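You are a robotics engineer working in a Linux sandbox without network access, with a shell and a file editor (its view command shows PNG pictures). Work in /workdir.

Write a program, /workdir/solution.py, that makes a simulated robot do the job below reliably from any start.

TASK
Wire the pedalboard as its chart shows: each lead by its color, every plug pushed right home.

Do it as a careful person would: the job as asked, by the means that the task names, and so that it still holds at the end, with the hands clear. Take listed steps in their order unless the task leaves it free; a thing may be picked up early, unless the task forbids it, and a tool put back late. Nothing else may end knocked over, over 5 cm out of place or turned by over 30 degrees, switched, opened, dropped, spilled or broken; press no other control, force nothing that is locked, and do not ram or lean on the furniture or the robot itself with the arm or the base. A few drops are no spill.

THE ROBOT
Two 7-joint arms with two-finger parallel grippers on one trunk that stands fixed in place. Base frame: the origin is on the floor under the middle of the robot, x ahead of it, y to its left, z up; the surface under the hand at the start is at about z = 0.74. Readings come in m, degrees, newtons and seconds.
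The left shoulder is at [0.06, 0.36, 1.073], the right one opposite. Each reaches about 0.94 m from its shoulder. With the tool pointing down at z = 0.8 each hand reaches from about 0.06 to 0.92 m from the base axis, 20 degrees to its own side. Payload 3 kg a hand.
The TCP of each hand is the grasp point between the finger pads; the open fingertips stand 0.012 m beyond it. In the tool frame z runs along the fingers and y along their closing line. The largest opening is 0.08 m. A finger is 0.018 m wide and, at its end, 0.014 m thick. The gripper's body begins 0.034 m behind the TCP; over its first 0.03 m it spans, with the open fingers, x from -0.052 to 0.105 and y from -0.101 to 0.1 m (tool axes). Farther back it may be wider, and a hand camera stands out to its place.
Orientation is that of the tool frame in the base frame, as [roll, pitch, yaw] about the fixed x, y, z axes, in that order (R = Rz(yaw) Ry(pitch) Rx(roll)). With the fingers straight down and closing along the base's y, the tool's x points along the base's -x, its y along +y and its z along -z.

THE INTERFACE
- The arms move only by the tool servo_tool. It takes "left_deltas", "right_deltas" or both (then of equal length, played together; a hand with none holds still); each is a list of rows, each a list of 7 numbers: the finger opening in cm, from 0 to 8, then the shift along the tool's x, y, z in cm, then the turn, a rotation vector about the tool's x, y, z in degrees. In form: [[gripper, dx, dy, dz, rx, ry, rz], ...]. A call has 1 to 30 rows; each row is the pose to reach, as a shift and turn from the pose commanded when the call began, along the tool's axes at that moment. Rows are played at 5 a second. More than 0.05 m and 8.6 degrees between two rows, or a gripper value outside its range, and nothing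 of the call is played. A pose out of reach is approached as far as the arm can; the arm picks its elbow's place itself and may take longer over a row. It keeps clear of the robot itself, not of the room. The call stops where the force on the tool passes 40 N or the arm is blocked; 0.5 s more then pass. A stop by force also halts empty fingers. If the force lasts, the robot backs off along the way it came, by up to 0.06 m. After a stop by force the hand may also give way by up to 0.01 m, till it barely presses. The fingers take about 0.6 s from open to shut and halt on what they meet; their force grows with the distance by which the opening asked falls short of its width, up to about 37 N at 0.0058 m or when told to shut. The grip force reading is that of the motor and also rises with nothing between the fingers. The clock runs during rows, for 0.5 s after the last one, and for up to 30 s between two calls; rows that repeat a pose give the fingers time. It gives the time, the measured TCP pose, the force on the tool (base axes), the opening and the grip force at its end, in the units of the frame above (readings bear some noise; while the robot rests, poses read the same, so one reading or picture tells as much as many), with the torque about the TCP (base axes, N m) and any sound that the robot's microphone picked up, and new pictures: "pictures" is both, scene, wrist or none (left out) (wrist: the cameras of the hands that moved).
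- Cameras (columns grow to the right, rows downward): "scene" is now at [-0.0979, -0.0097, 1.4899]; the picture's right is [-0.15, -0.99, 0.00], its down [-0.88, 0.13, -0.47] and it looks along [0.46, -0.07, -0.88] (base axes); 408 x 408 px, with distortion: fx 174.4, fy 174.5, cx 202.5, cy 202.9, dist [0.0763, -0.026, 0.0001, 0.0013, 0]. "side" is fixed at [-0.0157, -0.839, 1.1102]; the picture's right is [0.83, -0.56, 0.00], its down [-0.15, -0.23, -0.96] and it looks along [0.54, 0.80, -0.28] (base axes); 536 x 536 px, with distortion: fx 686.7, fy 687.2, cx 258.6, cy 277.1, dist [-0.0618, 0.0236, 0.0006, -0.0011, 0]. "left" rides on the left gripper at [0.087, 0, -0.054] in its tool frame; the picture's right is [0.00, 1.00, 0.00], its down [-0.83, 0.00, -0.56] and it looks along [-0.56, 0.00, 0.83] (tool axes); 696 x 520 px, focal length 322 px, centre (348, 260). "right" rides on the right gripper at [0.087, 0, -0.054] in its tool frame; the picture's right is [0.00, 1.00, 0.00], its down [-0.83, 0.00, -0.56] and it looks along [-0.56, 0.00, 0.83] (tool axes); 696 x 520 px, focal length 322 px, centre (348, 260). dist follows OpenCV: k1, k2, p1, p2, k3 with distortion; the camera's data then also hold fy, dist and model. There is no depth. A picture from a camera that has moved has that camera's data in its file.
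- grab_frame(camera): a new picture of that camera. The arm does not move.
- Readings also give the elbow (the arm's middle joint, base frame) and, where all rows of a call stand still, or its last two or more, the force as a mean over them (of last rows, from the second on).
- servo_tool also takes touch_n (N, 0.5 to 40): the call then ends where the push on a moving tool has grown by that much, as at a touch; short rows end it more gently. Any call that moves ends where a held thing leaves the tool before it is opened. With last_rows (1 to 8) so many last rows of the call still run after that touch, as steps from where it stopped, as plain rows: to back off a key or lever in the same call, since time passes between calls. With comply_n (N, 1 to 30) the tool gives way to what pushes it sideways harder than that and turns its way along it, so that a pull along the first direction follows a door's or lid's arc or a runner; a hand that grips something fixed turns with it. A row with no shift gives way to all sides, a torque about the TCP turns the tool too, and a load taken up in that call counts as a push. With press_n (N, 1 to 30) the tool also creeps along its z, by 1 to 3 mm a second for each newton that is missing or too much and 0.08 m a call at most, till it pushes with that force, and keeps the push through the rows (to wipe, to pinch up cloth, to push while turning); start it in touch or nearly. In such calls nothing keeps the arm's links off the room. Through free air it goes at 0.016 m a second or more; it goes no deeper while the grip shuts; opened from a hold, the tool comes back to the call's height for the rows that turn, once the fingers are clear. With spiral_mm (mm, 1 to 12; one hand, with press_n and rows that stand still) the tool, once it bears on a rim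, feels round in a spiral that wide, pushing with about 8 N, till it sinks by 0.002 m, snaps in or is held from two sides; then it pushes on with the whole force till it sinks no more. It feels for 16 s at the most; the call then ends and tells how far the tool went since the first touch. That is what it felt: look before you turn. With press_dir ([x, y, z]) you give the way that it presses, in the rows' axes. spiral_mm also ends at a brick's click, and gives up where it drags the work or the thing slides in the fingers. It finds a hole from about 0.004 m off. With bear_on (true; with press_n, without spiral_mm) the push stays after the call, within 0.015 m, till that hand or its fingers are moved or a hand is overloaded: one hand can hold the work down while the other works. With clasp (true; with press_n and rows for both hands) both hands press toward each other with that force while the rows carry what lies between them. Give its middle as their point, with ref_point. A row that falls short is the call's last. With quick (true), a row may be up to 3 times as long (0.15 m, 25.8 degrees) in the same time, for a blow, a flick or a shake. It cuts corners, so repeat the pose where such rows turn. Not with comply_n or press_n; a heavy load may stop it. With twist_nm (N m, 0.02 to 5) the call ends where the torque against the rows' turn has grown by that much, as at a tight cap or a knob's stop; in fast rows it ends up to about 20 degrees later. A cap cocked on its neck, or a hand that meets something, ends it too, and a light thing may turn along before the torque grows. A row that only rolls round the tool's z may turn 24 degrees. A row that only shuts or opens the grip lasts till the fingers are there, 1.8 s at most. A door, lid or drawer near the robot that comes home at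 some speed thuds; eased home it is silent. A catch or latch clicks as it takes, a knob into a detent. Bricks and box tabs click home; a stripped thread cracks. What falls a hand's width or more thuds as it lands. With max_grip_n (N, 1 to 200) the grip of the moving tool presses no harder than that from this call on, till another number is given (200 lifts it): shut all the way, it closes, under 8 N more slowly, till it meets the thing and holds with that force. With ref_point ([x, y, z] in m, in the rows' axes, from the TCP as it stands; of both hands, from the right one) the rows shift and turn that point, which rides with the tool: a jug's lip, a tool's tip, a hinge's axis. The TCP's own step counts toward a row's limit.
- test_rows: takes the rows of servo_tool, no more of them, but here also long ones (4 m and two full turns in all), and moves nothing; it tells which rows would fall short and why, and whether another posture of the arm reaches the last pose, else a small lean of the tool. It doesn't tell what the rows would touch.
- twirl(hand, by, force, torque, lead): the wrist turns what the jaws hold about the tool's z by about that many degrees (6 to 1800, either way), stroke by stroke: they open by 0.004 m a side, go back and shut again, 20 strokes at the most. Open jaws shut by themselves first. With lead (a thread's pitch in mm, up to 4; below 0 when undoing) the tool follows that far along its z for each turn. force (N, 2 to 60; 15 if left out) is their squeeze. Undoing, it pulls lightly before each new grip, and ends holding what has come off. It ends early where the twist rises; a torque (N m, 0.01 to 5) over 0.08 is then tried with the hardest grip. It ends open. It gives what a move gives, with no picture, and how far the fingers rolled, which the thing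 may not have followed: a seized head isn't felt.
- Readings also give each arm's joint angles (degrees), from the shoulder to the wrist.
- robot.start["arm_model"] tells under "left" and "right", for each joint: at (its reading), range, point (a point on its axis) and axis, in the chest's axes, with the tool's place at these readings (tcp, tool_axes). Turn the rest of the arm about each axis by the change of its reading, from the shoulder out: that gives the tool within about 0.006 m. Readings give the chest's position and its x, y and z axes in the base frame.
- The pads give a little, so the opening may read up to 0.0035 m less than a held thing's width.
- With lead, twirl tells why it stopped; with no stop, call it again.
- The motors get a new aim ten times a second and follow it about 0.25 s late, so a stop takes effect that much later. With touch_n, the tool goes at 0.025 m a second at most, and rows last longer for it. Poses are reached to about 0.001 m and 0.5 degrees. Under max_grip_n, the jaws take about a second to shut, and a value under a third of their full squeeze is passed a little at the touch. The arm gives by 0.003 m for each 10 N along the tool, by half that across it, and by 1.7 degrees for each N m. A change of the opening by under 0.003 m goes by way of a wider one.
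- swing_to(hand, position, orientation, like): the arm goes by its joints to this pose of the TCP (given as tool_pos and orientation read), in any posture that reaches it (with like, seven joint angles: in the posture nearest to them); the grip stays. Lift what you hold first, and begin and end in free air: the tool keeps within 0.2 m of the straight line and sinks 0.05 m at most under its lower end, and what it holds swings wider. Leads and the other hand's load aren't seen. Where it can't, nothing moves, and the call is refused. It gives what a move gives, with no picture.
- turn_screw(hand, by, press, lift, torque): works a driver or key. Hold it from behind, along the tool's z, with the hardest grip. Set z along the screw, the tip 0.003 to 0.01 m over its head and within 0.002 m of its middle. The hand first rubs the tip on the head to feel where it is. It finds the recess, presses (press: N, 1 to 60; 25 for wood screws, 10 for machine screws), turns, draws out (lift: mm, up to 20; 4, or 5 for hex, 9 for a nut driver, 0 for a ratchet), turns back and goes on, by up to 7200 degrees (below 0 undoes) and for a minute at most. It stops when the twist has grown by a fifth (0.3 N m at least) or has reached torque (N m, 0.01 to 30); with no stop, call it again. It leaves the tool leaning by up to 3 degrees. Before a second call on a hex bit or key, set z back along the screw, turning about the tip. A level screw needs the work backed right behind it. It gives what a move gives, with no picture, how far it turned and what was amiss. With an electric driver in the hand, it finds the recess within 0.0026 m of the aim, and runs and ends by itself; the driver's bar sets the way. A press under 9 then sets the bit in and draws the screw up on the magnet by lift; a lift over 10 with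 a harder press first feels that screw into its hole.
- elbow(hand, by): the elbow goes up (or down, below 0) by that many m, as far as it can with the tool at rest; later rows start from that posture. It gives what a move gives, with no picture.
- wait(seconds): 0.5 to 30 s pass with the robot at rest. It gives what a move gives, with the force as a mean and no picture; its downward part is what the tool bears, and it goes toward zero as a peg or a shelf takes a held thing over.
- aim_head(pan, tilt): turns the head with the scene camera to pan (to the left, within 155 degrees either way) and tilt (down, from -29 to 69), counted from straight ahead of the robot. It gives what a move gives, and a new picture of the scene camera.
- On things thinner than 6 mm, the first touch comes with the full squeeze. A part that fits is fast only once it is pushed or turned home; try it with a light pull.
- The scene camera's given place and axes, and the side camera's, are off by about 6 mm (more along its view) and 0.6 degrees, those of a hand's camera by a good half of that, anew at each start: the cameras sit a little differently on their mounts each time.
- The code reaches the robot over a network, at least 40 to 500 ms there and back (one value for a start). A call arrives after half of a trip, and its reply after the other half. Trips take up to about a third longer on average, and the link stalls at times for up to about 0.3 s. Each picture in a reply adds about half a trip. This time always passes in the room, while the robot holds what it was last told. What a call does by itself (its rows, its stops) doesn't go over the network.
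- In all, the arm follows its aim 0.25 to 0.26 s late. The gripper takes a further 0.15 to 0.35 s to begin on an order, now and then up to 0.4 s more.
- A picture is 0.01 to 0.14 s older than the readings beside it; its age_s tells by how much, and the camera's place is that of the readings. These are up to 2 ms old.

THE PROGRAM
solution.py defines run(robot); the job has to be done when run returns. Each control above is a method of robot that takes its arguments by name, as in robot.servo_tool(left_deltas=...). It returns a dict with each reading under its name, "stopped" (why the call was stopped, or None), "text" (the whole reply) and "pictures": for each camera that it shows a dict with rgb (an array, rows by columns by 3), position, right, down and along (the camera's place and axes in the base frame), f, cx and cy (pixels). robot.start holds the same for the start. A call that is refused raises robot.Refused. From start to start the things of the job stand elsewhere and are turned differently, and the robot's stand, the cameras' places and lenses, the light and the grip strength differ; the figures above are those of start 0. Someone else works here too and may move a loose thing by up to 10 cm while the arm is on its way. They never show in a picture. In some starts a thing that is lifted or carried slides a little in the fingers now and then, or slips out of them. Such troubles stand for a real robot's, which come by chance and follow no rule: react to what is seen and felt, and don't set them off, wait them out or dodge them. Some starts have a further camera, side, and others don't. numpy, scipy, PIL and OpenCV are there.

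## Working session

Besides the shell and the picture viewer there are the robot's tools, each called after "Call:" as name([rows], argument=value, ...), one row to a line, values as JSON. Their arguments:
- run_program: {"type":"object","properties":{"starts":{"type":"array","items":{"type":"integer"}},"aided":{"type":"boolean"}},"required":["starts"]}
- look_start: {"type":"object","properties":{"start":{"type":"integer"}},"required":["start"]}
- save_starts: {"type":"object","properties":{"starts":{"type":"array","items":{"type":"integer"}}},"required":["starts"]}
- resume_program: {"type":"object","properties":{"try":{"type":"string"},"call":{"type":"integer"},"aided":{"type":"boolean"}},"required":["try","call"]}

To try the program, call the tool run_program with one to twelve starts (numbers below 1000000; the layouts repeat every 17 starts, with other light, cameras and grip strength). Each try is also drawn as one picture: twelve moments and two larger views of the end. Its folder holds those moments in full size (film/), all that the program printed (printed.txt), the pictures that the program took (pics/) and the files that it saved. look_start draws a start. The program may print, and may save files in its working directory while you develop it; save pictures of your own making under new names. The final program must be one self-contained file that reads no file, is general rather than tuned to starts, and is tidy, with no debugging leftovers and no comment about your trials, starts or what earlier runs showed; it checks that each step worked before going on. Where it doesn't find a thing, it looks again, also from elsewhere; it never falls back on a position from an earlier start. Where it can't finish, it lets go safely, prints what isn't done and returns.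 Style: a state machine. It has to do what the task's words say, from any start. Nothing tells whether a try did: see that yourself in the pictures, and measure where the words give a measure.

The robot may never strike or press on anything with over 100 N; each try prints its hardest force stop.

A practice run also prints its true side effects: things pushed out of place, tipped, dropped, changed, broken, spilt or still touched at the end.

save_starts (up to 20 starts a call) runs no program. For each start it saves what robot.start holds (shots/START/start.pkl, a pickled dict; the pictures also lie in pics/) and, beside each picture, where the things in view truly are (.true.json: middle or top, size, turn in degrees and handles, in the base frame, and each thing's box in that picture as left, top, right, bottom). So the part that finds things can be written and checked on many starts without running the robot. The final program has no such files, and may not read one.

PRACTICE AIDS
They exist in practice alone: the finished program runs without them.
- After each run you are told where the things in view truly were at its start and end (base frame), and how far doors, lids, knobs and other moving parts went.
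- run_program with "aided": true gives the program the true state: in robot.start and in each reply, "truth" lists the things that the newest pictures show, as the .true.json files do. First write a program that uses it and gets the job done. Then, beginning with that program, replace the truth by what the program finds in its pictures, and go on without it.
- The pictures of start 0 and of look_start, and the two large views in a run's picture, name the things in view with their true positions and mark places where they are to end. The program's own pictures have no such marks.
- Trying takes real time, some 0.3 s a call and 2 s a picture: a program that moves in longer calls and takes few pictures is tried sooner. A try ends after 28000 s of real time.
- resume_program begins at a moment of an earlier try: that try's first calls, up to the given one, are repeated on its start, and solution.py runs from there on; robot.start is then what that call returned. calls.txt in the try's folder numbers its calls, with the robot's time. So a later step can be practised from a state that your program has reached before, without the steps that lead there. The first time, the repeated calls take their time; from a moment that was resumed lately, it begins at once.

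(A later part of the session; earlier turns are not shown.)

```bash
cd /workdir && cat src/m_arms.py; cat src/b_board.py
```

```text
# ---------------------------------------------------------------- moving the arms

WIDEST = 0.08


@dataclass(frozen=True)
class Pose:
    """A pose of the tool. The yaw is not wrapped, so it tells which way the wrist has turned."""
    position: np.ndarray
    yaw: float
    tilt: float = 0.0
    roll: float = 0.0

    @property
    def axes(self):
        return tool_axes(self.yaw, self.tilt, self.roll)

    @property
    def values(self):
        return np.r_[self.position, self.yaw, self.tilt, self.roll]

    @staticmethod
    def of(values):
        return Pose(np.array(values[:3]), *values[3:])

    def at(self, position):
        return Pose(np.array(position, float), self.yaw, self.tilt, self.roll)

    def shifted(self, shift):
        return self.at(self.position + shift)

    def at_height(self, z):
        return self.at([self.position[0], self.position[1], z])


class Chain:
    """An arm's joints: which posture, with the elbow on top, puts the tool at a pose."""

    def __init__(self, model, chest, chest_axes):
        self.zero = np.radians(model["at"])
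        self.limits = np.radians(np.array(model["range"]) + [6.0, -6.0])
        self.points = chest + np.array(model["point"]) @ chest_axes
        self.axes = unit(np.array(model["axis"]) @ chest_axes)
        self.tcp = chest + np.array(model["tcp"]) @ chest_axes
        self.tool = Rotation.from_matrix((np.array(model["tool_axes"]) @ chest_axes).T).as_matrix()

    def frame(self, joints):
        position, axes = self.tcp, self.tool
        turns = Rotation.from_rotvec(self.axes * (joints - self.zero)[:, None]).as_matrix()
        for point, rotation in zip(self.points[::-1], turns[::-1]):
            position, axes = point + rotation @ (position - point), rotation @ axes
        return position, axes

    def posture(self, pose):
        """The joint angles for this pose, or None if it is out of reach."""
        out = pose.position - self.points[0]
        sense = np.sign(self.axes[0, 2])
        guess = np.radians([sense * bearing(out), 25.0, 0.0, 115.0, 0.0, 30.0, sense * (bearing(out) - pose.yaw)])
        low, high = self.limits.T
        if np.linalg.norm(out) > 0.93 or np.abs(np.clip(guess, low, high) - guess).max() > 0.9:
            return None
        axes = pose.axes

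        def misses(joints):
            position, reached = self.frame(joints)
            return np.r_[100 * (position - pose.position), 20 * (reached - axes).ravel(), 0.3 * joints[2], 0.15 * joints[4]]

        for roll in (0.0, 0.8, -0.8):
            start = np.clip(guess + [0, 0, 0, 0, roll, 0, -roll], low + 0.01, high - 0.01)
            fit = least_squares(misses, start, bounds=(low, high), max_nfev=40, xtol=1e-4, ftol=1e-4)
            if np.linalg.norm(fit.fun[:12]) < 0.2:
                return np.degrees(fit.x)
        return None

    def strain(self, poses):
        """How awkward the worst of these poses is for the arm: 1 is as much as it should take."""
        worst = 0.0
        for pose in poses:
            joints = self.posture(pose)
            if joints is None:
                return np.inf
            inward, _, swivel, elbow, _, wrist, _ = joints
            worst = max(worst, abs(swivel) / 45.0, (78.0 - elbow) / 42.0, (elbow - 135.0) / 28.0, (12.0 - wrist) / 50.0,
                        (inward - 0.13 * elbow - 47.0) / 15.5)
        return worst


class Arms:
    """Moves the hands to poses in the base frame and keeps the latest readings."""

    def __init__(self, robot):
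        self.robot = robot
        self.reading = robot.start
        self.heard = ""
        self.aim = {hand: self.pose(hand, 0.0) for hand in HANDS}
        self.opening = {hand: min(self.width(hand), WIDEST) for hand in HANDS}
        self.cameras = {hand: Camera(robot.start["pictures"][hand], *self.frame(hand)) for hand in HANDS}
        chest = np.array(robot.start["chest position"]), np.array(robot.start["chest axes"])
        self.chains = {hand: Chain(robot.start["arm_model"][hand], *chest) for hand in HANDS}

    def frame(self, hand):
        axes = Rotation.from_euler("xyz", self.reading[hand + "_orientation"], degrees=True).as_matrix()
        return np.array(self.reading[hand + "_tool_pos"], float), axes

    def pose(self, hand, near_yaw=None):
        position, axes = self.frame(hand)
        near_yaw = self.aim[hand].yaw if near_yaw is None else near_yaw
        yaw, roll, pitch = Rotation.from_matrix(axes @ tool_axes(0.0).T).as_euler("ZXY", degrees=True)
        return Pose(position, near_yaw + wrap(yaw - near_yaw), -pitch, roll)

    def width(self, hand):
        return self.reading[hand + "_grip_width"]

    def force(self, hand):
        return np.array(self.reading.get(hand + "_mean force", self.reading[hand + "_wrist_force"]), float)

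    def view(self, hand):
        """The picture of this hand's camera from the last move, or else a new one."""
        picture = self.reading["pictures"].get(hand) or self.robot.grab_frame(camera=hand)["pictures"][hand]
        return View(self.cameras[hand], np.asarray(picture["rgb"]), *self.frame(hand), self.width(hand))

    def rows(self, hand, poses):
        aim = self.aim[hand]
        axes = aim.axes
        return [[100 * self.opening[hand], *map(float, 100 * axes.T @ (pose.position - aim.position)),
                 *map(float, Rotation.from_matrix(axes.T @ pose.axes).as_rotvec(degrees=True))] for pose in poses]

    def path(self, start, goals, step, swing):
        """Poses in short steps through the goals."""
        poses = []
        for goal in goals:
            change = goal.values - start.values
            count = int(max(1, np.ceil(np.linalg.norm(change[:3]) / step), np.ceil(np.linalg.norm(change[3:]) / swing)))
            poses += [Pose.of(start.values + change * k / count) for k in range(1, count + 1)]
            start = goal
        return poses

    def swing(self, hand, goal):
        """Goes through free air to the goal, ending with the elbow on top."""
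        like = self.chains[hand].posture(goal)
        if like is None:
            return False
        orientation = Rotation.from_matrix(goal.axes).as_euler("xyz", degrees=True)
        try:
            self.reading = self.robot.swing_to(hand=hand, position=goal.position.tolist(),
                                               orientation=orientation.tolist(), like=like.tolist())
        except self.robot.Refused as refusal:  #DEV
            dev("   !! swing refused", hand, refusal)  #DEV
            return self.move(hand, goal)  #DEV
        except self.robot.Refused:
            return self.move(hand, goal)
        return self.note_aim(hand, [goal])

    def move(self, hand, *goals, opening=None, **options):
        if opening is not None:
            self.opening[hand] = min(opening, WIDEST)
        return self.move_both({hand: goals or [self.aim[hand]]}, **options)

    def move_both(self, goals, step=0.04, swing=8.0, rest=0, look=False, **options):
        """Plays the hands' paths together. True if nothing stopped them and they arrived."""
        paths = {hand: self.path(self.aim[hand], way, step, swing) for hand, way in goals.items()}
        count = max(map(len, paths.values())) + max(rest, 2 * look)
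        paths = {hand: path + path[-1:] * (count - len(path)) for hand, path in paths.items()}
        self.heard = ""
        for first in range(0, count, 30):
            parts = {hand: path[first:first + 30] for hand, path in paths.items()}
            rows = {hand + "_deltas": self.rows(hand, part) for hand, part in parts.items()}
            pictures = "wrist" if look and first + 30 >= count else "none"
            self.reading = self.robot.servo_tool(pictures=pictures, **rows, **options)
            self.heard += str(self.reading.get("heard", ""))
            arrived = [self.note_aim(hand, part) for hand, part in parts.items()]
            if not all(arrived):
                return False
        return True

    def settle(self, hand, goal, tolerance, **options):
        """Moves to the goal and corrects by the readings till the tool is there."""
        arrived = self.move(hand, goal, rest=1, **options)
        for _ in range(3):
            miss = goal.values - self.pose(hand).values
            if not arrived or (np.linalg.norm(miss[:3]) < tolerance and np.abs(miss[3:]).max() < 0.5):
                break
            arrived = self.move(hand, Pose.of(self.aim[hand].values + miss), rest=1, **options)
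        return arrived

    def shut(self, hand):
        """Shuts the fingers bit by bit, so that they fling nothing about."""
        openings = [*np.arange(self.opening[hand] - 0.004, 0.004, -0.004), *[0.0] * 4]
        self.reading = self.robot.servo_tool(pictures="none", **{hand + "_deltas": [[100 * float(opening)] + [0.0] * 6 for opening in openings]})
        self.opening[hand] = 0.0
        if self.reading["stopped"]:
            self.aim[hand] = self.pose(hand)
            self.move(hand, rest=4)

    def relax(self, hand):
        """Gives way until the tool presses on nothing."""
        for _ in range(4):
            if np.linalg.norm(self.force(hand)) < 3.0:
                break
            self.move(hand, self.aim[hand].shifted(0.00035 * self.force(hand)), rest=1)
        self.aim[hand] = self.pose(hand)

    def note_aim(self, hand, poses):
        """Follows the pose that the robot was last told to reach. False if it did not get there."""
        goal = poses[-1]
        if self.reading["stopped"]:
            position = self.frame(hand)[0]
            self.aim[hand] = self.pose(hand, min(poses, key=lambda p: np.linalg.norm(p.position - position)).yaw)
            return False
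        pose = self.pose(hand, goal.yaw)
        miss = pose.values - goal.values
        load = np.linalg.norm(self.force(hand))
        if np.linalg.norm(miss[:3]) > 0.006 + 0.0005 * load or np.abs(miss[3:]).max() > 3.0:
            self.aim[hand] = pose
            return False
        self.aim[hand] = Pose.of(goal.values + (0.3 * miss if load < 2.0 else 0.0))
        return True


# ---------------------------------------------------------------- finding the board

def locate_pedals(views):
    """The board's rough pose from the row of coloured pedal tops, or None."""
    step = 0.005
    xs, ys = np.arange(0.25, 1.05, step), np.arange(-0.7, 0.7, step)
    points = grid(xs, ys, [TABLE_Z + JACK_HEIGHT + PEDAL_TOP])[:, :, 0]
    samples = [view.sample(points) for view in views]
    seen = np.maximum(sum(shown.astype(np.float32) for _, shown in samples), 1)
    maps = {}
    for colour, _ in PEDALS:
        share = sum(colour_share(image, colour) * shown for image, shown in samples) / seen
        maps[colour] = 2.0 * cv2.blur(share, (27, 19)) - 1.5 * cv2.blur(share, (39, 31))
    best = (0.0, None)
    for yaw in np.arange(-40.0, 40.1, 1.0):
        score = 0.0
        for colour, y in PEDALS:
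            shift = turn("z", yaw) @ [0.05, y, 0.0] / step
            score = score + ndimage.shift(maps[colour], -shift[:2], order=1)
        i, j = np.unravel_index(score.argmax(), score.shape)
        if score[i, j] > best[0]:
            best = (score[i, j], Board(xs[i], ys[j], TABLE_Z + JACK_HEIGHT, yaw))
    return best[1] if best[0] > 1.6 else None


def jack_pattern(shape, step):
    """A jack as it looks from the front: a dark hole in a light nut, or in a dark one."""
    half = int(round((0.006 if shape is AUDIO else 0.0072) / step))
    a, b = np.mgrid[-half:half + 1, -half:half + 1] * step
    radius = np.hypot(a, b)
    if shape is AUDIO:
        pattern = ramp(radius, 0.0031, 0.0041)
    else:
        pattern = 0.45 * ramp(radius, 0.0025, 0.0033) + 0.55 * ramp(radius, 0.0043, 0.0053)
    return pattern.astype(np.float32)


def jack_response(view, board, shape, ys, zs):
    """How much each spot of the pedals' face looks like a jack of this shape."""
    step = abs(ys[1] - ys[0])
    pattern = jack_pattern(shape, step)
    half = len(pattern) // 2
    pad = lambda v: np.linspace(v[0] - half * step, v[-1] + half * step, len(v) + 2 * half)
    image, shown = view.sample(board.to_base(grid([0.0], pad(ys), pad(zs))[0]))
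    light = image.mean(-1) if shape is AUDIO else image.max(-1)
    response = cv2.matchTemplate(light, pattern, cv2.TM_CCOEFF_NORMED)
    whole = cv2.erode(shown.astype(np.uint8), np.ones(pattern.shape, np.uint8))
    return response * whole[half:-half, half:-half]


def match_row(view, board):
    """Shifts and turns a rough board pose until its row of jacks lies on those in the picture."""
    step = 0.0008
    ys, zs = np.arange(-0.32, 0.32, step), np.arange(-0.08, 0.06, step)
    maps = {}
    for shape in (AUDIO, DC):
        response = ramp(jack_response(view, board, shape, ys, zs), 0.5, 0.85)
        maps[shape] = cv2.GaussianBlur(cv2.dilate(response, np.ones((3, 3))), (0, 0), 1.2)
    moves = grid(np.arange(-0.05, 0.0501, 0.002), np.arange(-0.026, 0.0261, 0.0013), np.arange(-6, 6.1, 0.25))
    moves = moves.reshape(len(moves), -1, 3)
    eye = board.to_board(view.eye)
    score = 0.0
    for _, y, shape in JACKS:
        yaw = np.radians(moves[..., 2])
        x, y = moves[..., 0] - y * np.sin(yaw), moves[..., 1] + y * np.cos(yaw)
        along = eye[0] / (eye[0] - x)
        rows = (eye[1] + along * (y - eye[1]) - ys[0]) / step
        columns = (eye[2] * (1 - along) - zs[0]) / step
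        score = score + lookup(maps[shape], np.stack([columns, rows], -1))
    x, y, yaw = moves[np.unravel_index(score.argmax(), score.shape)]
    return Board(*board.to_base([x, y, 0.0]), board.yaw + yaw), float(score.max())


def spot_jacks(view, board, reach, skip=()):
    """The jacks that show within `reach` of where they should be, as (index, pixel)."""
    step = 0.00025
    offsets = np.arange(-reach, reach + step / 2, step)
    found = []
    for index, (_, y, shape) in enumerate(JACKS):
        sight = board.jack(index) - view.eye
        if index in skip or np.linalg.norm(sight) > 0.36 or unit(sight) @ board.axes[:, 0] < 0.4:
            continue
        response = jack_response(view, board, shape, y + offsets, offsets)
        i, j = np.unravel_index(response.argmax(), response.shape)
        if response[i, j] < 0.75 or not (0 < i < len(offsets) - 1 and 0 < j < len(offsets) - 1):
            continue
        across, down = response[i - 1:i + 2, j], response[i, j - 1:j + 2]
        if min(across.min(), down.min()) > 0:
            spot = [0.0, y + offsets[i] + step * vertex(across), offsets[j] + step * vertex(down)]
            found.append((index, view.project(board.to_base(spot))))
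    return found


def vertex(three):
    """Where a parabola through three values peaks, from the middle one."""
    bend = three[0] - 2 * three[1] + three[2]
    return float(np.clip(0.5 * (three[0] - three[2]) / bend, -1, 1)) if bend < 0 else 0.0


def adjust(sightings, board, camera=None):
    """Fits the board's pose, and the camera's mounting if one is given, to sighted jacks.

    Returns the board and the median miss in pixels.
    """
    sightings = [(view, [i for i, _ in found], np.array([p for _, p in found])) for view, found in sightings if found]
    start = np.r_[board.origin, np.radians(board.yaw)]
    spread = np.array([0.02, 0.02, 0.004, 0.05] if camera else [0.004, 0.004, 0.0003, 0.006])
    if camera:
        start, spread = np.r_[start, np.zeros(6)], np.r_[spread, [0.004] * 3, [0.008] * 3]

    def misses(x):
        values = start + x * spread
        if camera:
            camera.correct(values[4:])
        trial = Board(*values[:3], np.degrees(values[3]))
        return trial, np.vstack([view.project(trial.jack(index)) - pixels for view, index, pixels in sightings])

    fit = least_squares(lambda x: np.r_[misses(x)[1].ravel() / 0.3, x], np.zeros(len(start)), loss="soft_l1")
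    board, miss = misses(fit.x)
    return board, float(np.median(np.linalg.norm(miss, axis=1)))
```

```bash
cd /workdir && cat src/d_plugs.py; cat tools/b.sh; cat tools/show.py; cat tools/plan.py
```

```text
# ---------------------------------------------------------------- finding plugs

@dataclass(frozen=True, eq=False)
class Plug:
    """The middle of a plug's body and the way that its pin points."""
    colour: str
    centre: np.ndarray
    yaw: float
    pitch: float = 0.0
    score: float = 0.0

    @property
    def shape(self):
        return LEAD_SHAPE[self.colour]

    @property
    def axis(self):
        return direction(self.yaw, self.pitch)

    def along(self, distance):
        return self.centre + np.multiply.outer(distance, self.axis)

    @property
    def tip(self):
        return self.along(self.shape.body / 2 + self.shape.pin)

    @property
    def root(self):
        return self.along(-self.shape.body / 2 - self.shape.cone)

    def same_as(self, other):
        return (self.colour == other.colour and np.linalg.norm(self.centre - other.centre) < 0.025
                and abs(wrap(self.yaw - other.yaw)) < 60)


class Shades:
    """A picture's pixels sorted into the leads' colours, black and bare table."""

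    def __init__(self, view, board, plugged):
        self.view, self.board, self.plugged = view, board, plugged
        self.image = cv2.GaussianBlur(view.image, (0, 0), 0.6)
        light = self.image.mean(-1)
        self.chroma = np.ptp(self.image, axis=-1) / np.maximum(self.image.max(-1), 0.2)
        self.contrast = light / self.table_light(light)
        self.black = ramp(self.image.max(-1), 0.42, 0.24) * ramp(np.ptp(self.image, axis=-1), 0.17, 0.09)

    def table_light(self, light):
        """How bright the bare table is, or would be, at each pixel."""
        coarse = light[3::6, 3::6]
        grey = ((self.chroma < 0.14) & (light > 0.35) & (self.view.free > 0))[3::6, 3::6].astype(np.float32)
        size = 2 * int(np.clip(1.6 / (self.view.eye[2] - TABLE_Z), 5, 14)) + 1
        filled = (cv2.GaussianBlur(coarse * grey, (0, 0), size / 3) + 1e-3) / (cv2.GaussianBlur(grey, (0, 0), size / 3) + 1e-3)
        return cv2.resize(ndimage.percentile_filter(np.where(grey > 0, coarse, filled), 72, size), light.shape[::-1])

    @remembered
    def share(self, colour):
        """How surely each pixel has this colour; a streak of glare within the colour counts too."""
        if colour == "white":
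            return ramp(self.contrast, 1.01, 1.11) * ramp(self.chroma, 0.25, 0.15)
        size = 2 * int(np.clip(1.0 / (self.view.eye[2] - TABLE_Z), 2, 8)) + 1
        filled = cv2.morphologyEx(colour_share(self.image, colour), cv2.MORPH_CLOSE, disc(size))
        return np.minimum(filled, colour_share(self.image, colour, glare=0.22))

    def cable(self, colour):
        """How surely each pixel shows a cable of this colour beside the board. A white one shows as a thin light line."""
        if colour != "white":
            return ramp(self.share(colour), 0.3, 0.8) * self.beside_board
        size = 2 * int(np.clip(1.3 / (self.view.eye[2] - TABLE_Z), 3, 12)) + 1
        line = cv2.morphologyEx(self.contrast, cv2.MORPH_TOPHAT, disc(size))
        return ramp(line, 0.08, 0.18) * ramp(self.chroma, 0.25, 0.15) * ramp(self.contrast, 0.8, 0.98) * self.beside_board

    def plug_scores(self, colour, centres, axes):
        """How well the picture shows a plug at each of these poses, from 0 to 1."""
        shape, view = LEAD_SHAPE[colour], self.view
        across = unit(np.cross(axes, centres - view.eye))

        def mean(image, alongs, sides):
            a, b = grid(alongs, sides).reshape(-1, 2).T[:, None, :, None]
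            pixels = view.project(centres[:, None] + a * axes[:, None] + b * across[:, None])
            return lookup(image * view.free, pixels).mean(1)

        share, half, radius = self.share(colour), shape.body / 2, shape.radius
        length = np.linspace(-0.8, 0.8, 6) * half
        body = mean(share, length, np.array([-0.65, 0.0, 0.65]) * radius)
        beside = mean(share, length, np.array([-1.5, 1.5]) * radius)
        ahead = mean(share, [half + 0.005], np.array([-0.8, 0.8]) * radius)
        cone = mean(self.black, -half - np.array([0.0035, 0.0055, 0.0075]), np.array([-0.4, 0.4]) * shape.cone_radius)
        cable = mean(share, -half - shape.cone - np.array([0.003, 0.006, 0.009]), [0.0])
        return np.clip(body - 0.5 * beside - 0.15 * ahead, 0, 1) * (0.3 + 0.55 * cone + 0.15 * cable)

    def outline_scores(self, colour, centres, axes):
        """How sharply the outlines of body and cone at each of these poses show, from -1 to 1."""
        shape, view = LEAD_SHAPE[colour], self.view
        sight = unit(centres - view.eye)
        across = unit(np.cross(axes, sight))
        ahead = np.cross(sight, across)
        lean = (axes * sight).sum(-1, keepdims=True)
        half, radius = shape.body / 2, shape.radius
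        # Each entry: the place along the axis, sideways, and ahead as the camera sees it; the outward way.
        flanks = [(along * half, side * radius, 0.0, side, 0.0) for along in np.linspace(-0.8, 0.8, 7) for side in (-1, 1)]
        front = [(half, radius * np.sin(a), radius * np.cos(a), 0.5 * np.sin(a), np.cos(a)) for a in (-0.9, -0.7, 0.7, 0.9)]
        back = [(-half, radius * np.sin(a), -radius * np.cos(a), 0.5 * np.sin(a), -np.cos(a)) for a in (-1.0, 1.0)]
        cone = [(-half - along * shape.cone, side * ((1 - along) * shape.cone_radius + along * shape.cable_radius), 0.0, side, 0.0)
                for along in (0.45, 0.65, 0.85) for side in (-1, 1)]
        ends = [(-half - shape.cone, 0.0, -shape.cable_radius, 0.0, -1.0), (-half, 0.0, shape.cone_radius, 0.0, 1.0)]

        def contrast(image, entries, ahead_sign=None):
            along, side, bulge, out_side, out_ahead = np.array(entries).T[:, None, :, None]
            bulge = bulge * (np.abs(lean) if ahead_sign is None else lean * ahead_sign)[:, None]
            points = centres[:, None] + along * axes[:, None] + side * across[:, None] + bulge * ahead[:, None]
            outward = out_side * across[:, None] + out_ahead * ahead[:, None]
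            total = 0.0
            for step in (0.0005, 0.0012, 0.002):
                inner, outer = view.project(points - step * outward), view.project(points + step * outward)
                shown = lookup(view.free, inner) * lookup(view.free, outer)
                total = total + (lookup(image, inner) - lookup(image, outer)) * shown
            return total.mean(1) / 3

        share = self.share(colour)
        return (0.4 * contrast(share, flanks) + 0.15 * contrast(share, front + back) + 0.25 * contrast(self.black, cone)
                + 0.1 * contrast(self.black, ends[:1], -1) + 0.1 * contrast(self.black, ends[1:], 1))

    def best_plug(self, colour, centre, shifts, yaws):
        """The best of the poses around `centre` on a level grid."""
        poses = grid(shifts, shifts, [0.0], yaws).reshape(-1, 4)
        centres = centre + poses[:, :3]
        scores = self.plug_scores(colour, centres, direction(poses[:, 3], 0 * poses[:, 3]).T)
        best = scores.argmax()
        return Plug(colour, centres[best], wrap(poses[best, 3]), 0.0, float(scores[best]))

    def chequer(self):
        """Points a millimetre apart on the table before the board, and their pixels."""
        points = self.board.to_base(grid(np.arange(-0.42, 0.0, 0.001), np.arange(-0.52, 0.52, 0.001), [0.006 - JACK_HEIGHT])[:, :, 0])
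        return points.astype(np.float32), self.view.project(points).astype(np.float32)

    def plugs(self, colour):
        """The plugs of this colour that lie before the board."""
        shape = LEAD_SHAPE[colour]
        points, pixels = self.chequer
        share = lookup(self.share(colour) * self.beside_board, pixels)
        spot = disc(int(1500 * shape.radius) | 1).astype(np.float32)
        thick = cv2.filter2D(share, -1, spot / spot.sum())
        labels, _ = ndimage.label(thick > 0.72)
        found = []
        for index, box in enumerate(ndimage.find_objects(labels), 1):
            spots = points[box][labels[box] == index]
            if 8 < len(spots) < 1500:
                rough = self.best_plug(colour, spots.mean(0), np.arange(-0.009, 0.0091, 0.003), np.arange(0.0, 360.0, 10.0))
                found.append(self.best_plug(colour, rough.centre, np.arange(-0.003, 0.0031, 0.00075),
                                            rough.yaw + np.arange(-9.0, 9.1, 1.5)))
        return [plug for plug in found if plug.score > 0.45]

    def beside_board(self):
        """0 where the picture shows the fingers, the pedals or a plug in its jack, else 1."""
        board, plugged, mask = self.board, self.plugged, self.view.free.copy()
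        boxes = [grid([-0.004, 0.13], [-0.28, 0.28], [-0.022, PEDAL_TOP])]
        boxes += [grid([-JACKS[index][2].body - 0.002, 0.0], JACK_Y[index] + [-0.008, 0.008], [-0.007, 0.007]) for index in plugged]
        for corners in boxes:
            pixels = np.clip(self.view.project(board.to_base(corners.reshape(-1, 3))), -1e5, 1e5)
            cv2.fillConvexPoly(mask, cv2.convexHull(pixels.astype(np.int32)), 0)
        return mask


def merge_plugs(plugs):
    """Keeps the clearest of the sightings that are of one and the same plug."""
    kept = []
    for plug in sorted(plugs, key=lambda plug: -plug.score):
        if not any(plug.same_as(other) for other in kept):
            kept.append(plug)
    return kept


def triangulate(plug, pictures):
    """The pose that fits all these pictures best, for a plug that was seen from above as if it lay flat."""
    def merits(poses, weight):
        centres, axes = poses[:, :3], direction(poses[:, 3], poses[:, 4]).T
        scores = [shades.outline_scores(plug.colour, centres, axes) + (weight and weight * shades.plug_scores(plug.colour, centres, axes))
                  for shades in pictures]
        lowest = centres[:, 2] - np.abs(axes[:, 2]) * plug.shape.body / 2 - plug.shape.radius
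        return np.mean(scores, 0) - 20 * np.maximum(TABLE_Z - lowest, 0) - 0.001 * np.abs(poses[:, 4])

    sight = pictures[0].view.eye - plug.centre
    along, height, pitch = grid(np.arange(-0.004, 0.0041, 0.002), np.arange(0.0, 0.04, 0.002), np.arange(-42.0, 22.0, 7.0)).reshape(-1, 3).T
    poses = np.c_[plug.along(along) + np.outer(height, sight / sight[2]), 0 * pitch + plug.yaw, pitch]
    pose = start = poses[merits(poses, 0.6).argmax()]
    spread = np.array([0.003, 0.003, 0.003, 6.0, 8.0])
    for size in (0.6, 0.6, 0.4, 0.4, 0.25, 0.25, 0.15, 0.15, 0.08):
        poses = pose + size * spread * grid(*[[0.0, -1.0, 1.0]] * 5).reshape(-1, 5)
        pose = poses[(merits(poses, 0.0) - 0.004 * (((poses - start) / spread) ** 2).sum(1)).argmax()]
    score = max(shades.plug_scores(plug.colour, pose[None, :3], direction(*pose[3:])[None])[0] for shades in pictures)
    return Plug(plug.colour, pose[:3], pose[3], pose[4], float(score))


def stands_out(views, board, jack):
    """How far the plug in this jack stands out of it, told by the ends of its black cone; None if it doesn't show."""
    shape, normal = JACKS[jack][2], board.axes[:, 0]
    outs = np.arange(-0.003, shape.pin + 0.003, 0.00025)
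    gaps = np.array([0.0006, 0.0012, 0.0018, 0.0024])[:, None, None]
    rear = board.jack(jack) - np.outer(shape.body - SINKS_IN + outs, normal)
    for view in sorted(views, key=lambda view: np.linalg.norm(view.eye - rear[0])):
        facing = unit((view.eye - rear[0]) - (view.eye - rear[0]) @ normal * normal)
        light, steps = np.sqrt(view.image.max(-1)), []
        for edge, sense in ((rear + shape.cone_radius * facing, 1), (rear - shape.cone * normal + shape.cable_radius * facing, -1)):
            (bright, shown), (dark, also) = (view.sample(edge + side * gaps * normal, light) for side in (sense, -sense))
            steps.append(((bright - dark) * shown * also).mean(0))
        best = np.sum(steps, 0).argmax()
        if min(step[best] for step in steps) > 0.06:
            return float(outs[best])
    return None
#!/bin/bash
python3 /workdir/tools/brief.py $1 | sed 's/ fit\[body/ f[/; s/skew/sk/g; s/tilt/t/g; s/open/o/g; s/behind/b/g; s/cost/c/g; s/ f\[[^]]*\]//; s/ h[567]//; s/ p0//; s/INDIRECT/IND/; s/ h([^)]*)[.0-9]*//g; s/ spiral [^]]*\]/ sp/; s/ t4 o[0-9]* b-*[0-9]*//; s/body //' | cut -c1-${2:-260}
"""show.py RUN t0 t1 [cols scale] : montage of logged views in a time window (turned so that the board is up)"""
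import sys; sys.path.insert(0,'/workdir/tools')
from dev import *
run=sys.argv[1]; cams,V=run_views(run)
sel=sys.argv[2]
if '-' in sel:
    t0,t1=map(float,sel.split('-')); S=[v for v in V if t0<=v.time<=t1]
else:
    S=[min(V,key=lambda v:abs(v.time-float(t[:-1] if t[-1] in 'lr' else t))+(1e3 if t[-1] in 'lr' and v.hand[0]!=t[-1] else 0)) for t in sel.split(',')]
cols=int(sys.argv[3]) if len(sys.argv)>3 else 3; k=float(sys.argv[4]) if len(sys.argv)>4 else 0.6
ims=[]
for v in S:
    im=np.clip(255*(v.image/1.4)**.8,0,255).astype(np.uint8)[::-1,::-1]
    im=cv2.resize(im,None,fx=k,fy=k,interpolation=cv2.INTER_AREA)
    cv2.putText(im,'%s %s %.0f'%(v.hand[0],v.tag,v.time),(4,14),0,0.5,(255,255,0),1)
    ims.append(im)
save('a',tile(ims,cols)); print([(v.hand[0],v.tag,round(v.time)) for v in S])
"""plan.py RUN t [t ...]: plans offline from the survey at that time and draws the maps"""
import sys; sys.path.insert(0,'/workdir/tools')
from dev import *
from maps import ortho
def load(run,t):
    cams,V=run_views(run); S=[v for v in V if v.tag=='survey']; t=min(S,key=lambda v:abs(v.time-t)).time
    views=[v for v in S if v.time==t]; ex=views[0].extra; board=Board(*ex['board'])
    model=pickle.load(open(sorted(glob.glob(f'/workdir/runs/{run}*'))[0]+'/model.pkl','rb'))
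    chains={h:Chain(model[h],np.array([0,0,1.0731]),np.eye(3)) for h in HANDS}
    return views,ex,board,chains
def draw(table,views,errand=None,step=0.0014):
    im=np.ascontiguousarray(ortho(views,table.board,step))
    P=lambda p:(lambda q:(int((0.38-q[1])/step),int((0.03-q[0])/step)))(table.board.to_board(p))
    pts=table.board.to_base(grid(np.arange(0.03,-0.30,-step),np.arange(0.38,-0.40,-step),[0.])[:,:,0])
    m=table.at(table.margin,pts); im[np.abs(m)<0.001]=(255,0,255)
    if table.raised:
        r=table.at(np.max(list(table.raised.values()),0),pts)>0.5; im[r]=im[r]//2+np.uint8([120,120,0])
    for p in itertools.chain(*table.plugs.values()):
        cv2.line(im,P(p.root),P(p.tip),(0,255,255),1)
        for q in table.cable_of(p)[::2]: cv2.circle(im,P(q),0,(0,0,0),-1)
    if errand:
        g=errand.grasp
        for s in (-1,1):
            c=[g.pose.position+turn('z',g.pose.yaw)@[x,s*(g.opening/2+y),0] for x,y in((-.009,0),(.009,0),(.009,.014),(-.009,.014))]
            cv2.polylines(im,[np.array([P(q) for q in c])],True,(255,0,0),1)
    return im
if __name__=='__main__':
    ims=[]
    for a in [x for x in sys.argv[1:] if x!="q"]:
        run,t=a.split(':'); views,ex,board,chains=load(run,float(t)); t0=time.time()
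        QUIET[0]=sys.argv[-1]=="q"
        table=Table([Shades(v,board,ex['plugged']) for v in views]); t1=time.time()
        pl=Planner(table,ex['wiring'],chains,[],collections.defaultdict(list)); t2=time.time(); e=pl.next_errand(None); t3=time.time(); QUIET[0]=False
        print(a,'%.1f %.1f %.1f'%(t1-t0,t2-t1,t3-t2),e and (e.hand,e.plug.colour,e.jack,e.direct,plug_text(board,e.plug),grasp_text(e.grasp)))
        if e:
            e.hold=np.array([e.grasp.behind,0,0.007,-4]); e.origin=e.grasp.pose
            if e.direct: pl.way(e,e.grasp.pose.at_height(CARRY_Z),at_jack(board,e.jack,0.06).at_height(CARRY_Z),True)
            else: pl.resting_place(e,e.grasp.pose)
        im=draw(table,views,e); cv2.putText(im,a,(4,im.shape[0]-6),0,0.5,(255,255,0),2); ims.append(im)
    save('a',tile(ims,min(3,len(ims))))
```

```bash
cd /workdir && ls runs | tail -25; grep -n "" runs/026_start82/log.txt | awk -F: '$1>0' | grep -v "^[0-9]*:   [a-z]* [0-9]* (d" | sed -n 1,140p | cut -c1-200
```

```text
020_start62
021_start62
022_start62
023_start51
024_start51
024_start62
024_start69
024_start70
024_start74
024_start76
024_start78
024_start80
024_start81
024_start84
025_start84
026_start68
026_start71
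026_start72
026_start73
026_start75
026_start77
026_start82
026_start83
026_start91
026_start95
1:== find_board t=0
2:   row 10.7
3:== calibrate t=4
4:left 0.22 32 [621.3  92.9 785.2] -8.695655344092296 [-2.3  5.4  4.2]
5:right 0.20 32 [621.2  93.  785.7] -8.652349222334292 [ 2.5 -1.9  1.8]
6:== study_chart t=46
7:== survey t=58
8:   jacks [[0, 1, 2, 3, 4], [7, 8, 9, 10, 11, 12, 13]] 0.27 [-0.3  0.2  0.1] 0.02
9:   seats {}
10:   order ['red', 'green', 'purple', 'blue', 'white', 'orange']
15:== approach t=66
16:  >> left red 12 True (d70 y-288 h6 yaw-74 p0 s0.96) [body skew34 tilt4 open39 behind1 z14 cost1.5]
17:== measure_plug t=75
18:   fit (d70 y-287 h5 yaw-75 p-0 s1.00) [body skew34 tilt4 open39 behind1 z13 cost1.5]
19:== take t=80
20:   down False [2.4 0.7 0.4] [0.3 0.  0.1]
21:   shut 10.2 [ 2.3  0.   8.4 -3.8] [-0.1  0.  -0.1]
22:== lift t=95
23:   lifted True 10.2 over 0.00 [ 0.4  0.2 -0.3]
24:   hold [ 3.6 -0.   9.4 -3.5] 0.95
25:== carry t=99
26:   via [-110.   140.   448.8] tail [-160.1  109.4] 106 c3.3 low [ -56.7 -225. ] 0
27:   conveyed True 10.1 [-0.9  0.4  0.4]
28:== line_up t=153
29:   jacks [[9, 10]] 0.11 [ 0.8 -0.3 -0. ] -0.09
30:   hold [3.4 0.  9.1 0. ] 0.93
31:== enter t=156
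32:   push 8.0 [ 3.6 -0.2  0.4] [-4.4  1.9  2.2]  False
33:== push_home t=165
34:   push 30.0 [10.6 -0.1 -0.4] [-16.7   3.5   4.2] snap False
35:== release t=171
36:== withdraw t=173
37:   risen True over 0.00
38:== survey t=178
39:   jacks [[0, 1, 2, 3, 4], [7, 8, 9, 10, 11, 13]] 0.22 [-0.5  0.3  0.2] 0.17
40:   seats {12: 0.8}
42:   order ['red', 'green', 'purple', 'blue', 'white', 'orange']
43:== approach t=185
44:  >> left red 6 True (d133 y118 h5 yaw89 p0 s1.00) [body skew0 tilt4 open25 behind2 z16 cost2.5]
45:== measure_plug t=194
46:   fit (d133 y118 h5 yaw89 p-1 s1.00) [body skew0 tilt3 open25 behind2 z16 cost2.5]
47:== take t=198
48:   down False [ 0.2 -0.3  0.9] [-0.2 -0.8  1. ]
49:   shut 10.0 [ 2.   0.  12.  -3.9] [0.1 0.1 2.4]
50:== lift t=214
51:   lifted True 10.0 over 0.00 [ 0.1 -0.2  0.1]
52:   hold [ 2.   0.1 12.6 -3.6] 0.93
53:== carry t=219
54:   conveyed True 10.0 [ 0.2  0.4 -0.1]
55:== line_up t=227
56:   jacks [[3, 4, 8, 9]] 0.23 [ 0.1 -0.3 -0.2] -0.13
57:   hold [ 2.3  0.  12.7 -3.3] 0.91
58:== enter t=230
59:   push 8.0 [4.2 0.1 0.4] [-4.3 -0.7  0.3]  False
60:== push_home t=239
61:   push 30.0 [11.5 -0.  -0.6] [-16.2   1.1   3.8] snap False
62:== release t=247
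63:== withdraw t=249
64:   risen True over 0.00
65:== survey t=254
66:   jacks [[0, 1, 2, 3, 4], [7, 8, 9, 10, 11, 13]] 0.18 [-0.2 -0.1  0.2] 0.09
67:   seats {12: 0.8, 6: 1.0}
68:   order ['green', 'purple', 'blue', 'white', 'orange']
73:== approach t=262
74:  >> left green 11 True (d125 y203 h5 yaw94 p0 s1.00) [body skew0 tilt4 open27 behind2 z13 cost0.0]
75:== measure_plug t=274
76:   fit (d125 y204 h7 yaw94 p0 s1.00) [body skew0 tilt4 open27 behind2 z13 cost0.0]
77:== take t=279
78:   down False [-0.   0.7  0.4] [0.5 0.1 0.1]
79:   shut 12.5 [ 2.   0.   7.3 -3.6] [ 0.1  0.1 -0. ]
80:== lift t=293
81:   lifted True 12.5 over 0.00 [ 0.1 -0.3 -0.5]
82:   hold [ 1.9  0.1  8.4 -4.5] 0.86
83:== carry t=298
84:   via [-100.  -118.3  265.8] tail [-181.3  -59.1] 113 c9.7 low [-100.  -254.1] -90
85:   conveyed True 12.6 [ 0.8 -0.8 -0.7]
86:== line_up t=333
87:   jacks [[8]] 0.00 [-0.4 -0.  -0. ] -0.00
88:   hold [ 2.1  0.1  8.6 -2.6] 0.93
89:== enter t=336
90:   push 8.0 [16.8  0.2 -0.5] [-3.1  0.2  1.1]  False
91:== push_home t=347
92:   push 30.0 [31.1 -0.  -1.1] [-16.4   3.5   4.6] snap False
93:== release t=353
94:== withdraw t=355
95:   risen True over 0.00
96:== survey t=360
97:   jacks [[0, 1, 2, 3, 4], [7, 8, 9, 10, 13]] 0.19 [0.5 0.1 0.2] 0.01
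98:   seats {12: 0.8, 6: 0.8, 11: -0.5}
100:   order ['green', 'purple', 'blue', 'white', 'orange']
101:== approach t=368
102:  >> right green 10 True (d125 y-45 h5 yaw87 p0 s0.76) [body skew0 tilt4 open27 behind2 z16 cost7.5]
103:== measure_plug t=376
104:   fit (d126 y-41 h7 yaw89 p-0 s0.83) [body skew0 tilt4 open27 behind2 z17 cost7.5]
105:== take t=381
106:   down False [1.2 0.1 0.8] [-0.2  0.8  1.3]
107:   shut 12.7 [ 2.   0.  10.1 -4.1] [-0.4 -0.   1.7]
108:== lift t=394
109:   lifted True 12.8 over 0.00 [ 0.2  0.3 -0.2]
110:   hold [ 1.6 -0.3 10.9 -5. ] 0.80
111:== carry t=398
112:   conveyed True 12.6 [-0.4 -0.2  0.4]
113:== line_up t=405
114:   jacks [[7, 10, 13]] 0.15 [ 0.4 -0.1 -0.3] -0.15
115:   hold [ 1.6 -0.2 10.7 -3. ] 0.61
116:== enter t=408
117:   push 8.0 [17.5 -0.1  0.8] [-3.6  1.9 -2.2]  False
118:== push_home t=418
119:   push 30.0 [29.2  0.2  0.2] [-19.   -1.5   1.9]  False
120:   push 30.0 [31.8  0.   0. ] [-19.3  -1.    0.9]  False
121:   push 30.0 [35.5 -0.1 -0.5] [-19.9  -1.3   2.5]  False
122:== release t=428
123:== withdraw t=430
124:   risen True over 0.00
125:== survey t=436
126:   jacks [[0, 1, 2, 3, 4], [7, 8, 9, 13]] 0.24 [-0.6  0.2 -0.1] 0.09
127:   seats {12: 0.8, 6: 1.0, 11: -0.7, 10: 2.5}
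128:== approach t=443
129:  >> left green 10 True (d18 y-149 h46 yaw0 p0 s0.00) [seated skew0 tilt4 open18 behind3 z50 cost0.0]
130:== take t=450
131:   down False [ 0.3 -1.4 -0.1] [-0.5  0.4 -0.4]
132:   shut 12.3 [ 3.   0.   4.  -4.1] [-0.8  2.3  0.5]
133:== push_home t=462
134:   push 30.0 [29.1 -0.5 -0.2] [-17.9   7.1   5.2]  False
135:   push 30.0 [31.9 -0.4 -1.2] [-19.1   5.5   4.3]  False
136:   push 30.0 [34.7 -0.6 -1.6] [-19.    4.3   4.3]  False
137:== release t=469
138:== withdraw t=472
139:   risen True over 0.00
140:== survey t=478
141:   jacks [[0, 1, 2, 3, 4], [7, 8, 9, 13]] 0.23 [ 0.3 -0.3  0.1] 0.06
142:   seats {12: 0.8, 6: 0.8, 11: -0.5, 10: 2.8}
143:== approach t=485
144:  >> left green 10 True (d18 y-149 h45 yaw0 p0 s0.00) [seated skew0 tilt4 open18 behind3 z49 cost0.0]
145:== take t=492
146:   down False [ 1.1 -0.8  0.7] [ 0.6 -0.2  0.1]
147:   shut 12.6 [ 3.   0.   4.7 -3.5] [0.2 0.5 0.1]
148:== unplug t=505
149:== line_up t=509
150:   jacks [[7, 10, 13]] 0.16 [ 0.2 -0.3 -0.1] -0.19
```

```bash
cd /workdir && tools/b.sh 026_start82 330; grep -n "push\|seats" runs/026_start82/log.txt | grep -v "==" | sed -n 14,200p | cut -c1-170
```

```text
##### 026_start82
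 66: L red 12 (d70 y-288 yaw-74 s0.96) [sk34 z14 c1.5] shut 10.2 P11/17*
 185: L red 6 (d133 y118 yaw89 s1.00) [sk0 z16 c2.5] shut 10.0 P12/16*
 262: L green 11 (d125 y203 yaw94 s1.00) [sk0 z13 c0.0] shut 12.5 P31/16*
 368: R green 10 (d125 y-45 yaw87 s0.76) [sk0 z16 c7.5] shut 12.7 P29/19 P32/19 P36/20
 seats{10: 2.5} 443: L green 10 (d18 y-149 h46 yaw0 s0.00) [seated sk0 z50 c0.0] shut 12.3 P29/18 P32/19 P35/19
 seats{10: 2.8} 485: L green 10 (d18 y-149 h45 yaw0 s0.00) [seated sk0 z49 c0.0] shut 12.6 P28/18 P33/20
 seats{6: 2.3, 10: 2.5} 546: L red 6 (d14 y-0 h45 yaw0 s0.00) [seated sk0 z49 c0.0] shut 9.8 P9/17 P13/16
 seats{10: 2.3} 586: L green 10 (d17 y-149 h45 yaw0 s0.00) [seated sk0 z49 c0.0] shut 12.4 P30/16 P32/19
 seats{10: 2.5} 630: R purple 5 (d99 y90 yaw99 s0.99) [sk-34 z13 c1.6] shut 10.0 P11/17*
 seats{10: 2.3} 746: L purple 9 (d145 y-178 yaw-60 s0.90) [sk0 z14 c0.0] shut 10.1 P11/15*
 seats{10: 2.3} 823: L blue 8 (d138 y-108 yaw-81 s1.00) [sk0 z13 c0.4] shut 12.6 P30/19 P32/19 P33/23 risen False over 0.00
 seats{6: 2.3, 10: 2.5, 8: 2.3} 910: L red 6 (d14 y-0 h45 yaw0 s0.00) [seated sk0 z49 c0.0] shut 9.8 P12/17*
 seats{10: None, 8: 2.3} 967: L blue 8 (d17 y-87 h45 yaw0 s0.00) [seated sk0 z49 c0.0] shut 12.4 P30/18 P33/19
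 seats{10: None, 8: 2.5} 1011: L blue 8 (d18 y-87 h45 yaw0 s0.00) [seated sk0 z49 c0.0] shut 12.4 P31/18 P35/19
 seats{10: 2.8, 6: 1.8, 8: 2.3} 1120: L blue 8 (d17 y-87 h45 yaw0 s0.00) [seated sk0 z49 c0.0] shut 12.2 P29/18 P32/19
 seats{10: 3.3, 8: 2.5} 1162: L blue 4 (d195 y175 yaw99 s1.00) [sk0 z13 c0.0] shut 12.7 P31/17*
 seats{10: 3.0, 6: 2.0, 8: 2.8} 1242: L white 3 (d166 y-304 yaw-83 s0.95) [sk0 z13 c0.0] down True [0.4 -1.5 -0.3] [-0.1 0.5 -0.5] shut 10.4 P13/14*
 seats{10: 2.8, 6: 1.8, 8: 2.5} 1345: L white 3 (d12 y118 h45 yaw0 s0.00) [seated sk0 z49 c0.0] shut 10.2 P11/17*
 seats{10: 3.0, 6: 1.8, 8: 2.8} 1451: L white 7 (d166 y-145 yaw-97 s0.90) [sk0 z13 c0.0] shut 9.8 sp P8/22 P11/21* risen False over 0.00 risen False over 0.00 risen False over 0.00 risen False over 0.00 risen False over 0.00 risen False over 0.00
 seats{10: 2.8, 6: None, 8: 2.5, 7: 2.8} 1566: L white 7 (d14 y-38 h45 yaw0 s0.00) [seated sk0 z49 c0.0] shut 9.7 P11/17 P13/18
 seats{10: 2.8, 6: None, 8: 2.8} 1609: L orange 1 (d233 y189 yaw94 s1.00) [sk0 z13 c0.0] shut 12.8 P31/14 P34/16*
 seats{10: 2.8, 6: None, 8: 2.8} 1709: L orange 2 (d196 y78 yaw-123 s0.99) [sk0 z13 c0.0] shut 12.7 P31/17*
 seats{10: 2.8, 6: None, 8: 2.8, 3: 2.0} 1790: L green 10 (d18 y-149 h45 yaw0 s0.00) [seated sk0 z49 c0.0] shut 12.3 P31/12*
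 seats{6: None, 8: 3.0, 3: 1.8} 1831: L blue 8 (d18 y-87 h45 yaw0 s0.00) [seated sk0 z49 c0.0] shut 12.4 P31/12*
 seats{6: None, 3: 2.0, 7: 1.8}
 seats{6: None, 3: 1.8, 7: 1.8}
 seats{10: None, 9: None, 6: None, 8: None, 4: None, 3: None, 7: 1.8}
 seats{6: None, 3: 1.8, 7: 1.8}
 seats{6: None}
 seats{10: None, 9: None, 6: None, 8: None, 4: None, 3: None}
 seats{6: None, 3: 1.8} end 1926
121:   push 30.0 [35.5 -0.1 -0.5] [-19.9  -1.3   2.5]  False
127:   seats {12: 0.8, 6: 1.0, 11: -0.7, 10: 2.5}
134:   push 30.0 [29.1 -0.5 -0.2] [-17.9   7.1   5.2]  False
135:   push 30.0 [31.9 -0.4 -1.2] [-19.1   5.5   4.3]  False
136:   push 30.0 [34.7 -0.6 -1.6] [-19.    4.3   4.3]  False
142:   seats {12: 0.8, 6: 0.8, 11: -0.5, 10: 2.8}
153:   push 8.0 [16.9  0.3 -0.3] [-3.4  2.9  0.9]  False
155:   push 30.0 [28.5  0.1 -1.1] [-18.1   4.5   2. ]  False
156:   push 30.0 [32.6  0.2 -1.7] [-19.7   6.6   3.2]  False
162:   seats {12: 1.0, 6: 2.3, 11: -0.5, 10: 2.5}
169:   push 30.0 [ 8.9  0.1 -1.1] [-16.8  -0.7   3.1]  False
170:   push 30.0 [13.   0.1 -2.3] [-16.3  -1.6   3.1]  False
176:   seats {12: 0.8, 6: 1.3, 11: -0.5, 10: 2.3}
183:   push 30.0 [29.5 -0.1 -0.6] [-16.4   2.4   5. ]  False
184:   push 30.0 [32.3 -0.4 -1.3] [-19.1   2.6   3. ]  False
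190:   seats {12: 1.0, 6: 1.5, 11: -0.5, 10: 2.5}
213:   push 8.0 [ 4.4  0.  -0.6] [-4.5 -3.4 -0.4]  False
215:   push 30.0 [11.   0.2 -0.6] [-17.3  -8.5   3.4] snap False
221:   seats {12: 1.0, 6: 1.5, 11: -0.5, 10: 2.3, 5: 0.8}
240:   push 8.0 [ 4.2  0.1 -0.3] [-6.   1.6  2.5]  False
242:   push 30.0 [11.1  0.3 -0.8] [-15.2   3.9   4.1] snap False
248:   seats {12: 1.0, 6: 1.5, 11: -0.5, 10: 2.3, 5: 0.5, 9: 1.5}
271:   push 8.0 [17.7 -0.   0.1] [-3.4  2.6 -1.2]  False
273:   push 30.0 [30.3  0.  -0.9] [-19.1   5.8   3.1]  False
274:   push 30.0 [31.7 -0.1 -0.7] [-19.3   3.9   3.3]  False
275:   push 30.0 [33.2  0.2 -1.2] [-22.8   5.2   3.3]  False
282:   seats {12: 0.8, 6: 2.3, 11: -0.5, 10: 2.5, 5: 1.3, 9: 1.0, 8: 2.3}
293:   push 8.0 [ 4.  -0.4  0.8] [-6.4 -0.7  1.3]  False
295:   push 30.0 [11.6 -0.3 -1.4] [-17.1   1.6   2.7] snap False
301:   seats {12: 1.0, 11: -0.5, 10: None, 5: 0.8, 9: 1.0, 8: 2.3, 6: 1.0}
308:   push 30.0 [30.  -0.3 -2.3] [-18.3   1.9   5.4]  False
309:   push 30.0 [32.7 -0.3 -2.5] [-19.    1.3   3.4]  False
315:   seats {12: 0.8, 11: -0.5, 10: None, 5: 0.8, 9: 1.3, 8: 2.5, 6: 0.8}
329:   push 8.0 [16.5  0.5  0.1] [-3.4 -1.1 -1.9]  False
331:   push 30.0 [31.2  0.2 -0.9] [-18.3   0.3   0.7]  False
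332:   push 30.0 [34.6  0.2 -1.1] [-18.9   2.    0.8]  False
338:   seats {12: 1.0, 11: -0.5, 10: 2.8, 5: 1.0, 9: 1.3, 6: 1.8, 8: 2.3}
345:   push 30.0 [29.  -0.5 -1.7] [-18.4   2.3   3.7]  False
346:   push 30.0 [32.5 -0.4 -1.8] [-18.9   2.2   1.9]  False
352:   seats {12: 1.0, 11: -0.5, 10: 3.3, 5: 0.8, 9: 0.8, 6: 1.5, 8: 2.5}
371:   push 8.0 [17.8 -0.  -0.1] [-3.1 -2.5 -2.3]  False
373:   push 30.0 [30.7  0.  -0.1] [-16.7  -2.8   2.4] snap False
379:   seats {12: 0.8, 11: -0.5, 10: 3.0, 5: 1.0, 9: 1.3, 6: 2.0, 8: 2.8, 4: -0.2}
402:   push 8.0 [4.8 0.  0.9] [-5.7  0.9  0.8]  False
404:   push 30.0 [13.3  0.1 -0.6] [-14.   -0.9   0.4] snap False
410:   seats {12: 0.8, 11: -0.7, 10: 2.8, 5: 1.0, 9: 0.8, 6: 1.8, 8: 2.5, 4: 0.0, 3: 1.0}
425:   push 8.0 [5.  0.4 0. ] [-5.6  1.   3.3]  False
427:   push 30.0 [10.9  0.2 -0.7] [-16.6   1.9   6.8] snap False
433:   seats {12: 1.0, 11: -0.5, 10: 3.0, 5: 1.0, 9: 1.0, 6: 1.8, 8: 2.8, 4: 0.0, 3: 1.5}
451:   push 8.0 [ 3.1  0.2 -0.5] [-8.8 -1.7  0.2]  False
454:   push 30.0 [ 8.   0.1 -1. ] [-21.9   3.4   1.9]  False
455:   push 30.0 [11.3  0.2 -2.1] [-20.8   2.9   0.8] snap False
466:   seats {12: 0.8, 11: -0.5, 10: 2.8, 5: 1.0, 9: 1.0, 6: None, 8: 2.5, 4: -0.2, 3: 1.3, 7: 2.8}
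473:   push 30.0 [10.6 -0.3 -0.4] [-17.4   4.1   3.4]  False
474:   push 30.0 [12.8 -0.2 -0.7] [-17.8   1.1   3.3]  False
480:   seats {12: 1.0, 11: -0.5, 10: 2.8, 5: 0.8, 9: 1.0, 6: None, 8: 2.8, 4: -0.2, 3: 1.3, 7: 1.5}
503:   push 8.0 [17.9  0.3 -0.2] [-3.2 -0.7  1.1]  False
505:   push 30.0 [30.6  0.2 -1.7] [-14.   -0.6   2.5]  False
506:   push 30.0 [33.6  0.2 -1.6] [-15.9  -0.6   3.1] snap False
512:   seats {12: 1.0, 11: -0.5, 10: 2.8, 5: 0.8, 9: 1.0, 6: None, 8: 2.8, 4: -0.2, 3: 1.3, 7: 1.5, 1: -0.2}
531:   push 8.0 [16.5  0.3  0. ] [-3.2  1.9 -1.2]  False
533:   push 30.0 [30.9  0.4 -0.9] [-17.    0.6   2.5] snap False
539:   seats {12: 0.8, 11: -0.5, 10: 2.8, 5: 1.0, 9: 1.0, 6: None, 8: 2.8, 4: 0.0, 3: 2.0, 7: 1.3, 1: -0.2, 2: -0.2}
546:   push 30.0 [31.4 -0.   0. ] [-11.9   1.5   3.5] snap False
552:   seats {12: 0.8, 11: -0.5, 10: -0.5, 5: 1.0, 9: 1.0, 6: None, 8: 3.0, 4: -0.2, 3: 1.8, 7: 1.5, 1: -0.2, 2: -0.2}
559:   push 30.0 [30.8 -0.1 -0.2] [-11.8   1.8   3.1] snap False
565:   seats {12: 0.8, 11: -0.2, 10: -0.2, 5: 1.3, 9: 1.5, 6: None, 8: -0.2, 4: 0.0, 3: 2.0, 7: 1.8, 1: -0.2, 2: -0.2}
568:   seats {12: 0.5, 11: -0.5, 10: -0.7, 5: 1.3, 9: 1.0, 6: None, 8: -0.7, 4: 0.0, 3: 1.8, 7: 1.8, 1: 0.0, 2: 0.0}
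572:   seats {12: 1.0, 11: -0.5, 10: None, 5: 1.0, 9: None, 6: None, 8: None, 4: None, 3: None, 7: 1.8, 1: -0.2, 2: 0.0}
576:   seats {12: 1.0, 11: -0.2, 10: -0.2, 5: 0.8, 9: 1.3, 6: None, 8: -0.2, 4: -0.2, 3: 1.8, 7: 1.8, 1: -0.2, 2: -0.2}
579:   seats {12: 0.5, 11: -0.7, 10: -1.0, 5: 0.8, 9: 1.0, 6: None, 8: -0.7, 4: -0.5, 3: 1.5, 7: 1.5, 1: -0.2, 2: -0.2}
583:   seats {12: 1.0, 11: -0.7, 10: None, 5: 1.0, 9: None, 6: None, 8: None, 4: None, 3: None, 7: 1.5, 1: -0.2, 2: 0.0}
587:   seats {12: 0.8, 11: -0.5, 10: -0.7, 5: 1.0, 9: 1.3, 6: None, 8: -0.5, 4: -0.2, 3: 1.8, 7: 1.5, 1: -0.2, 2: -0.2}
```

```bash
cd /workdir && python3 tools/show.py 026_start82 360r,405,436r,478r,509,540r 3 0.75
```

```text
[('r', 'survey', 368), ('r', 'line_up', 408), ('r', 'withdraw', 436), ('r', 'survey', 485), ('l', 'line_up', 511), ('r', 'survey', 546)]
```

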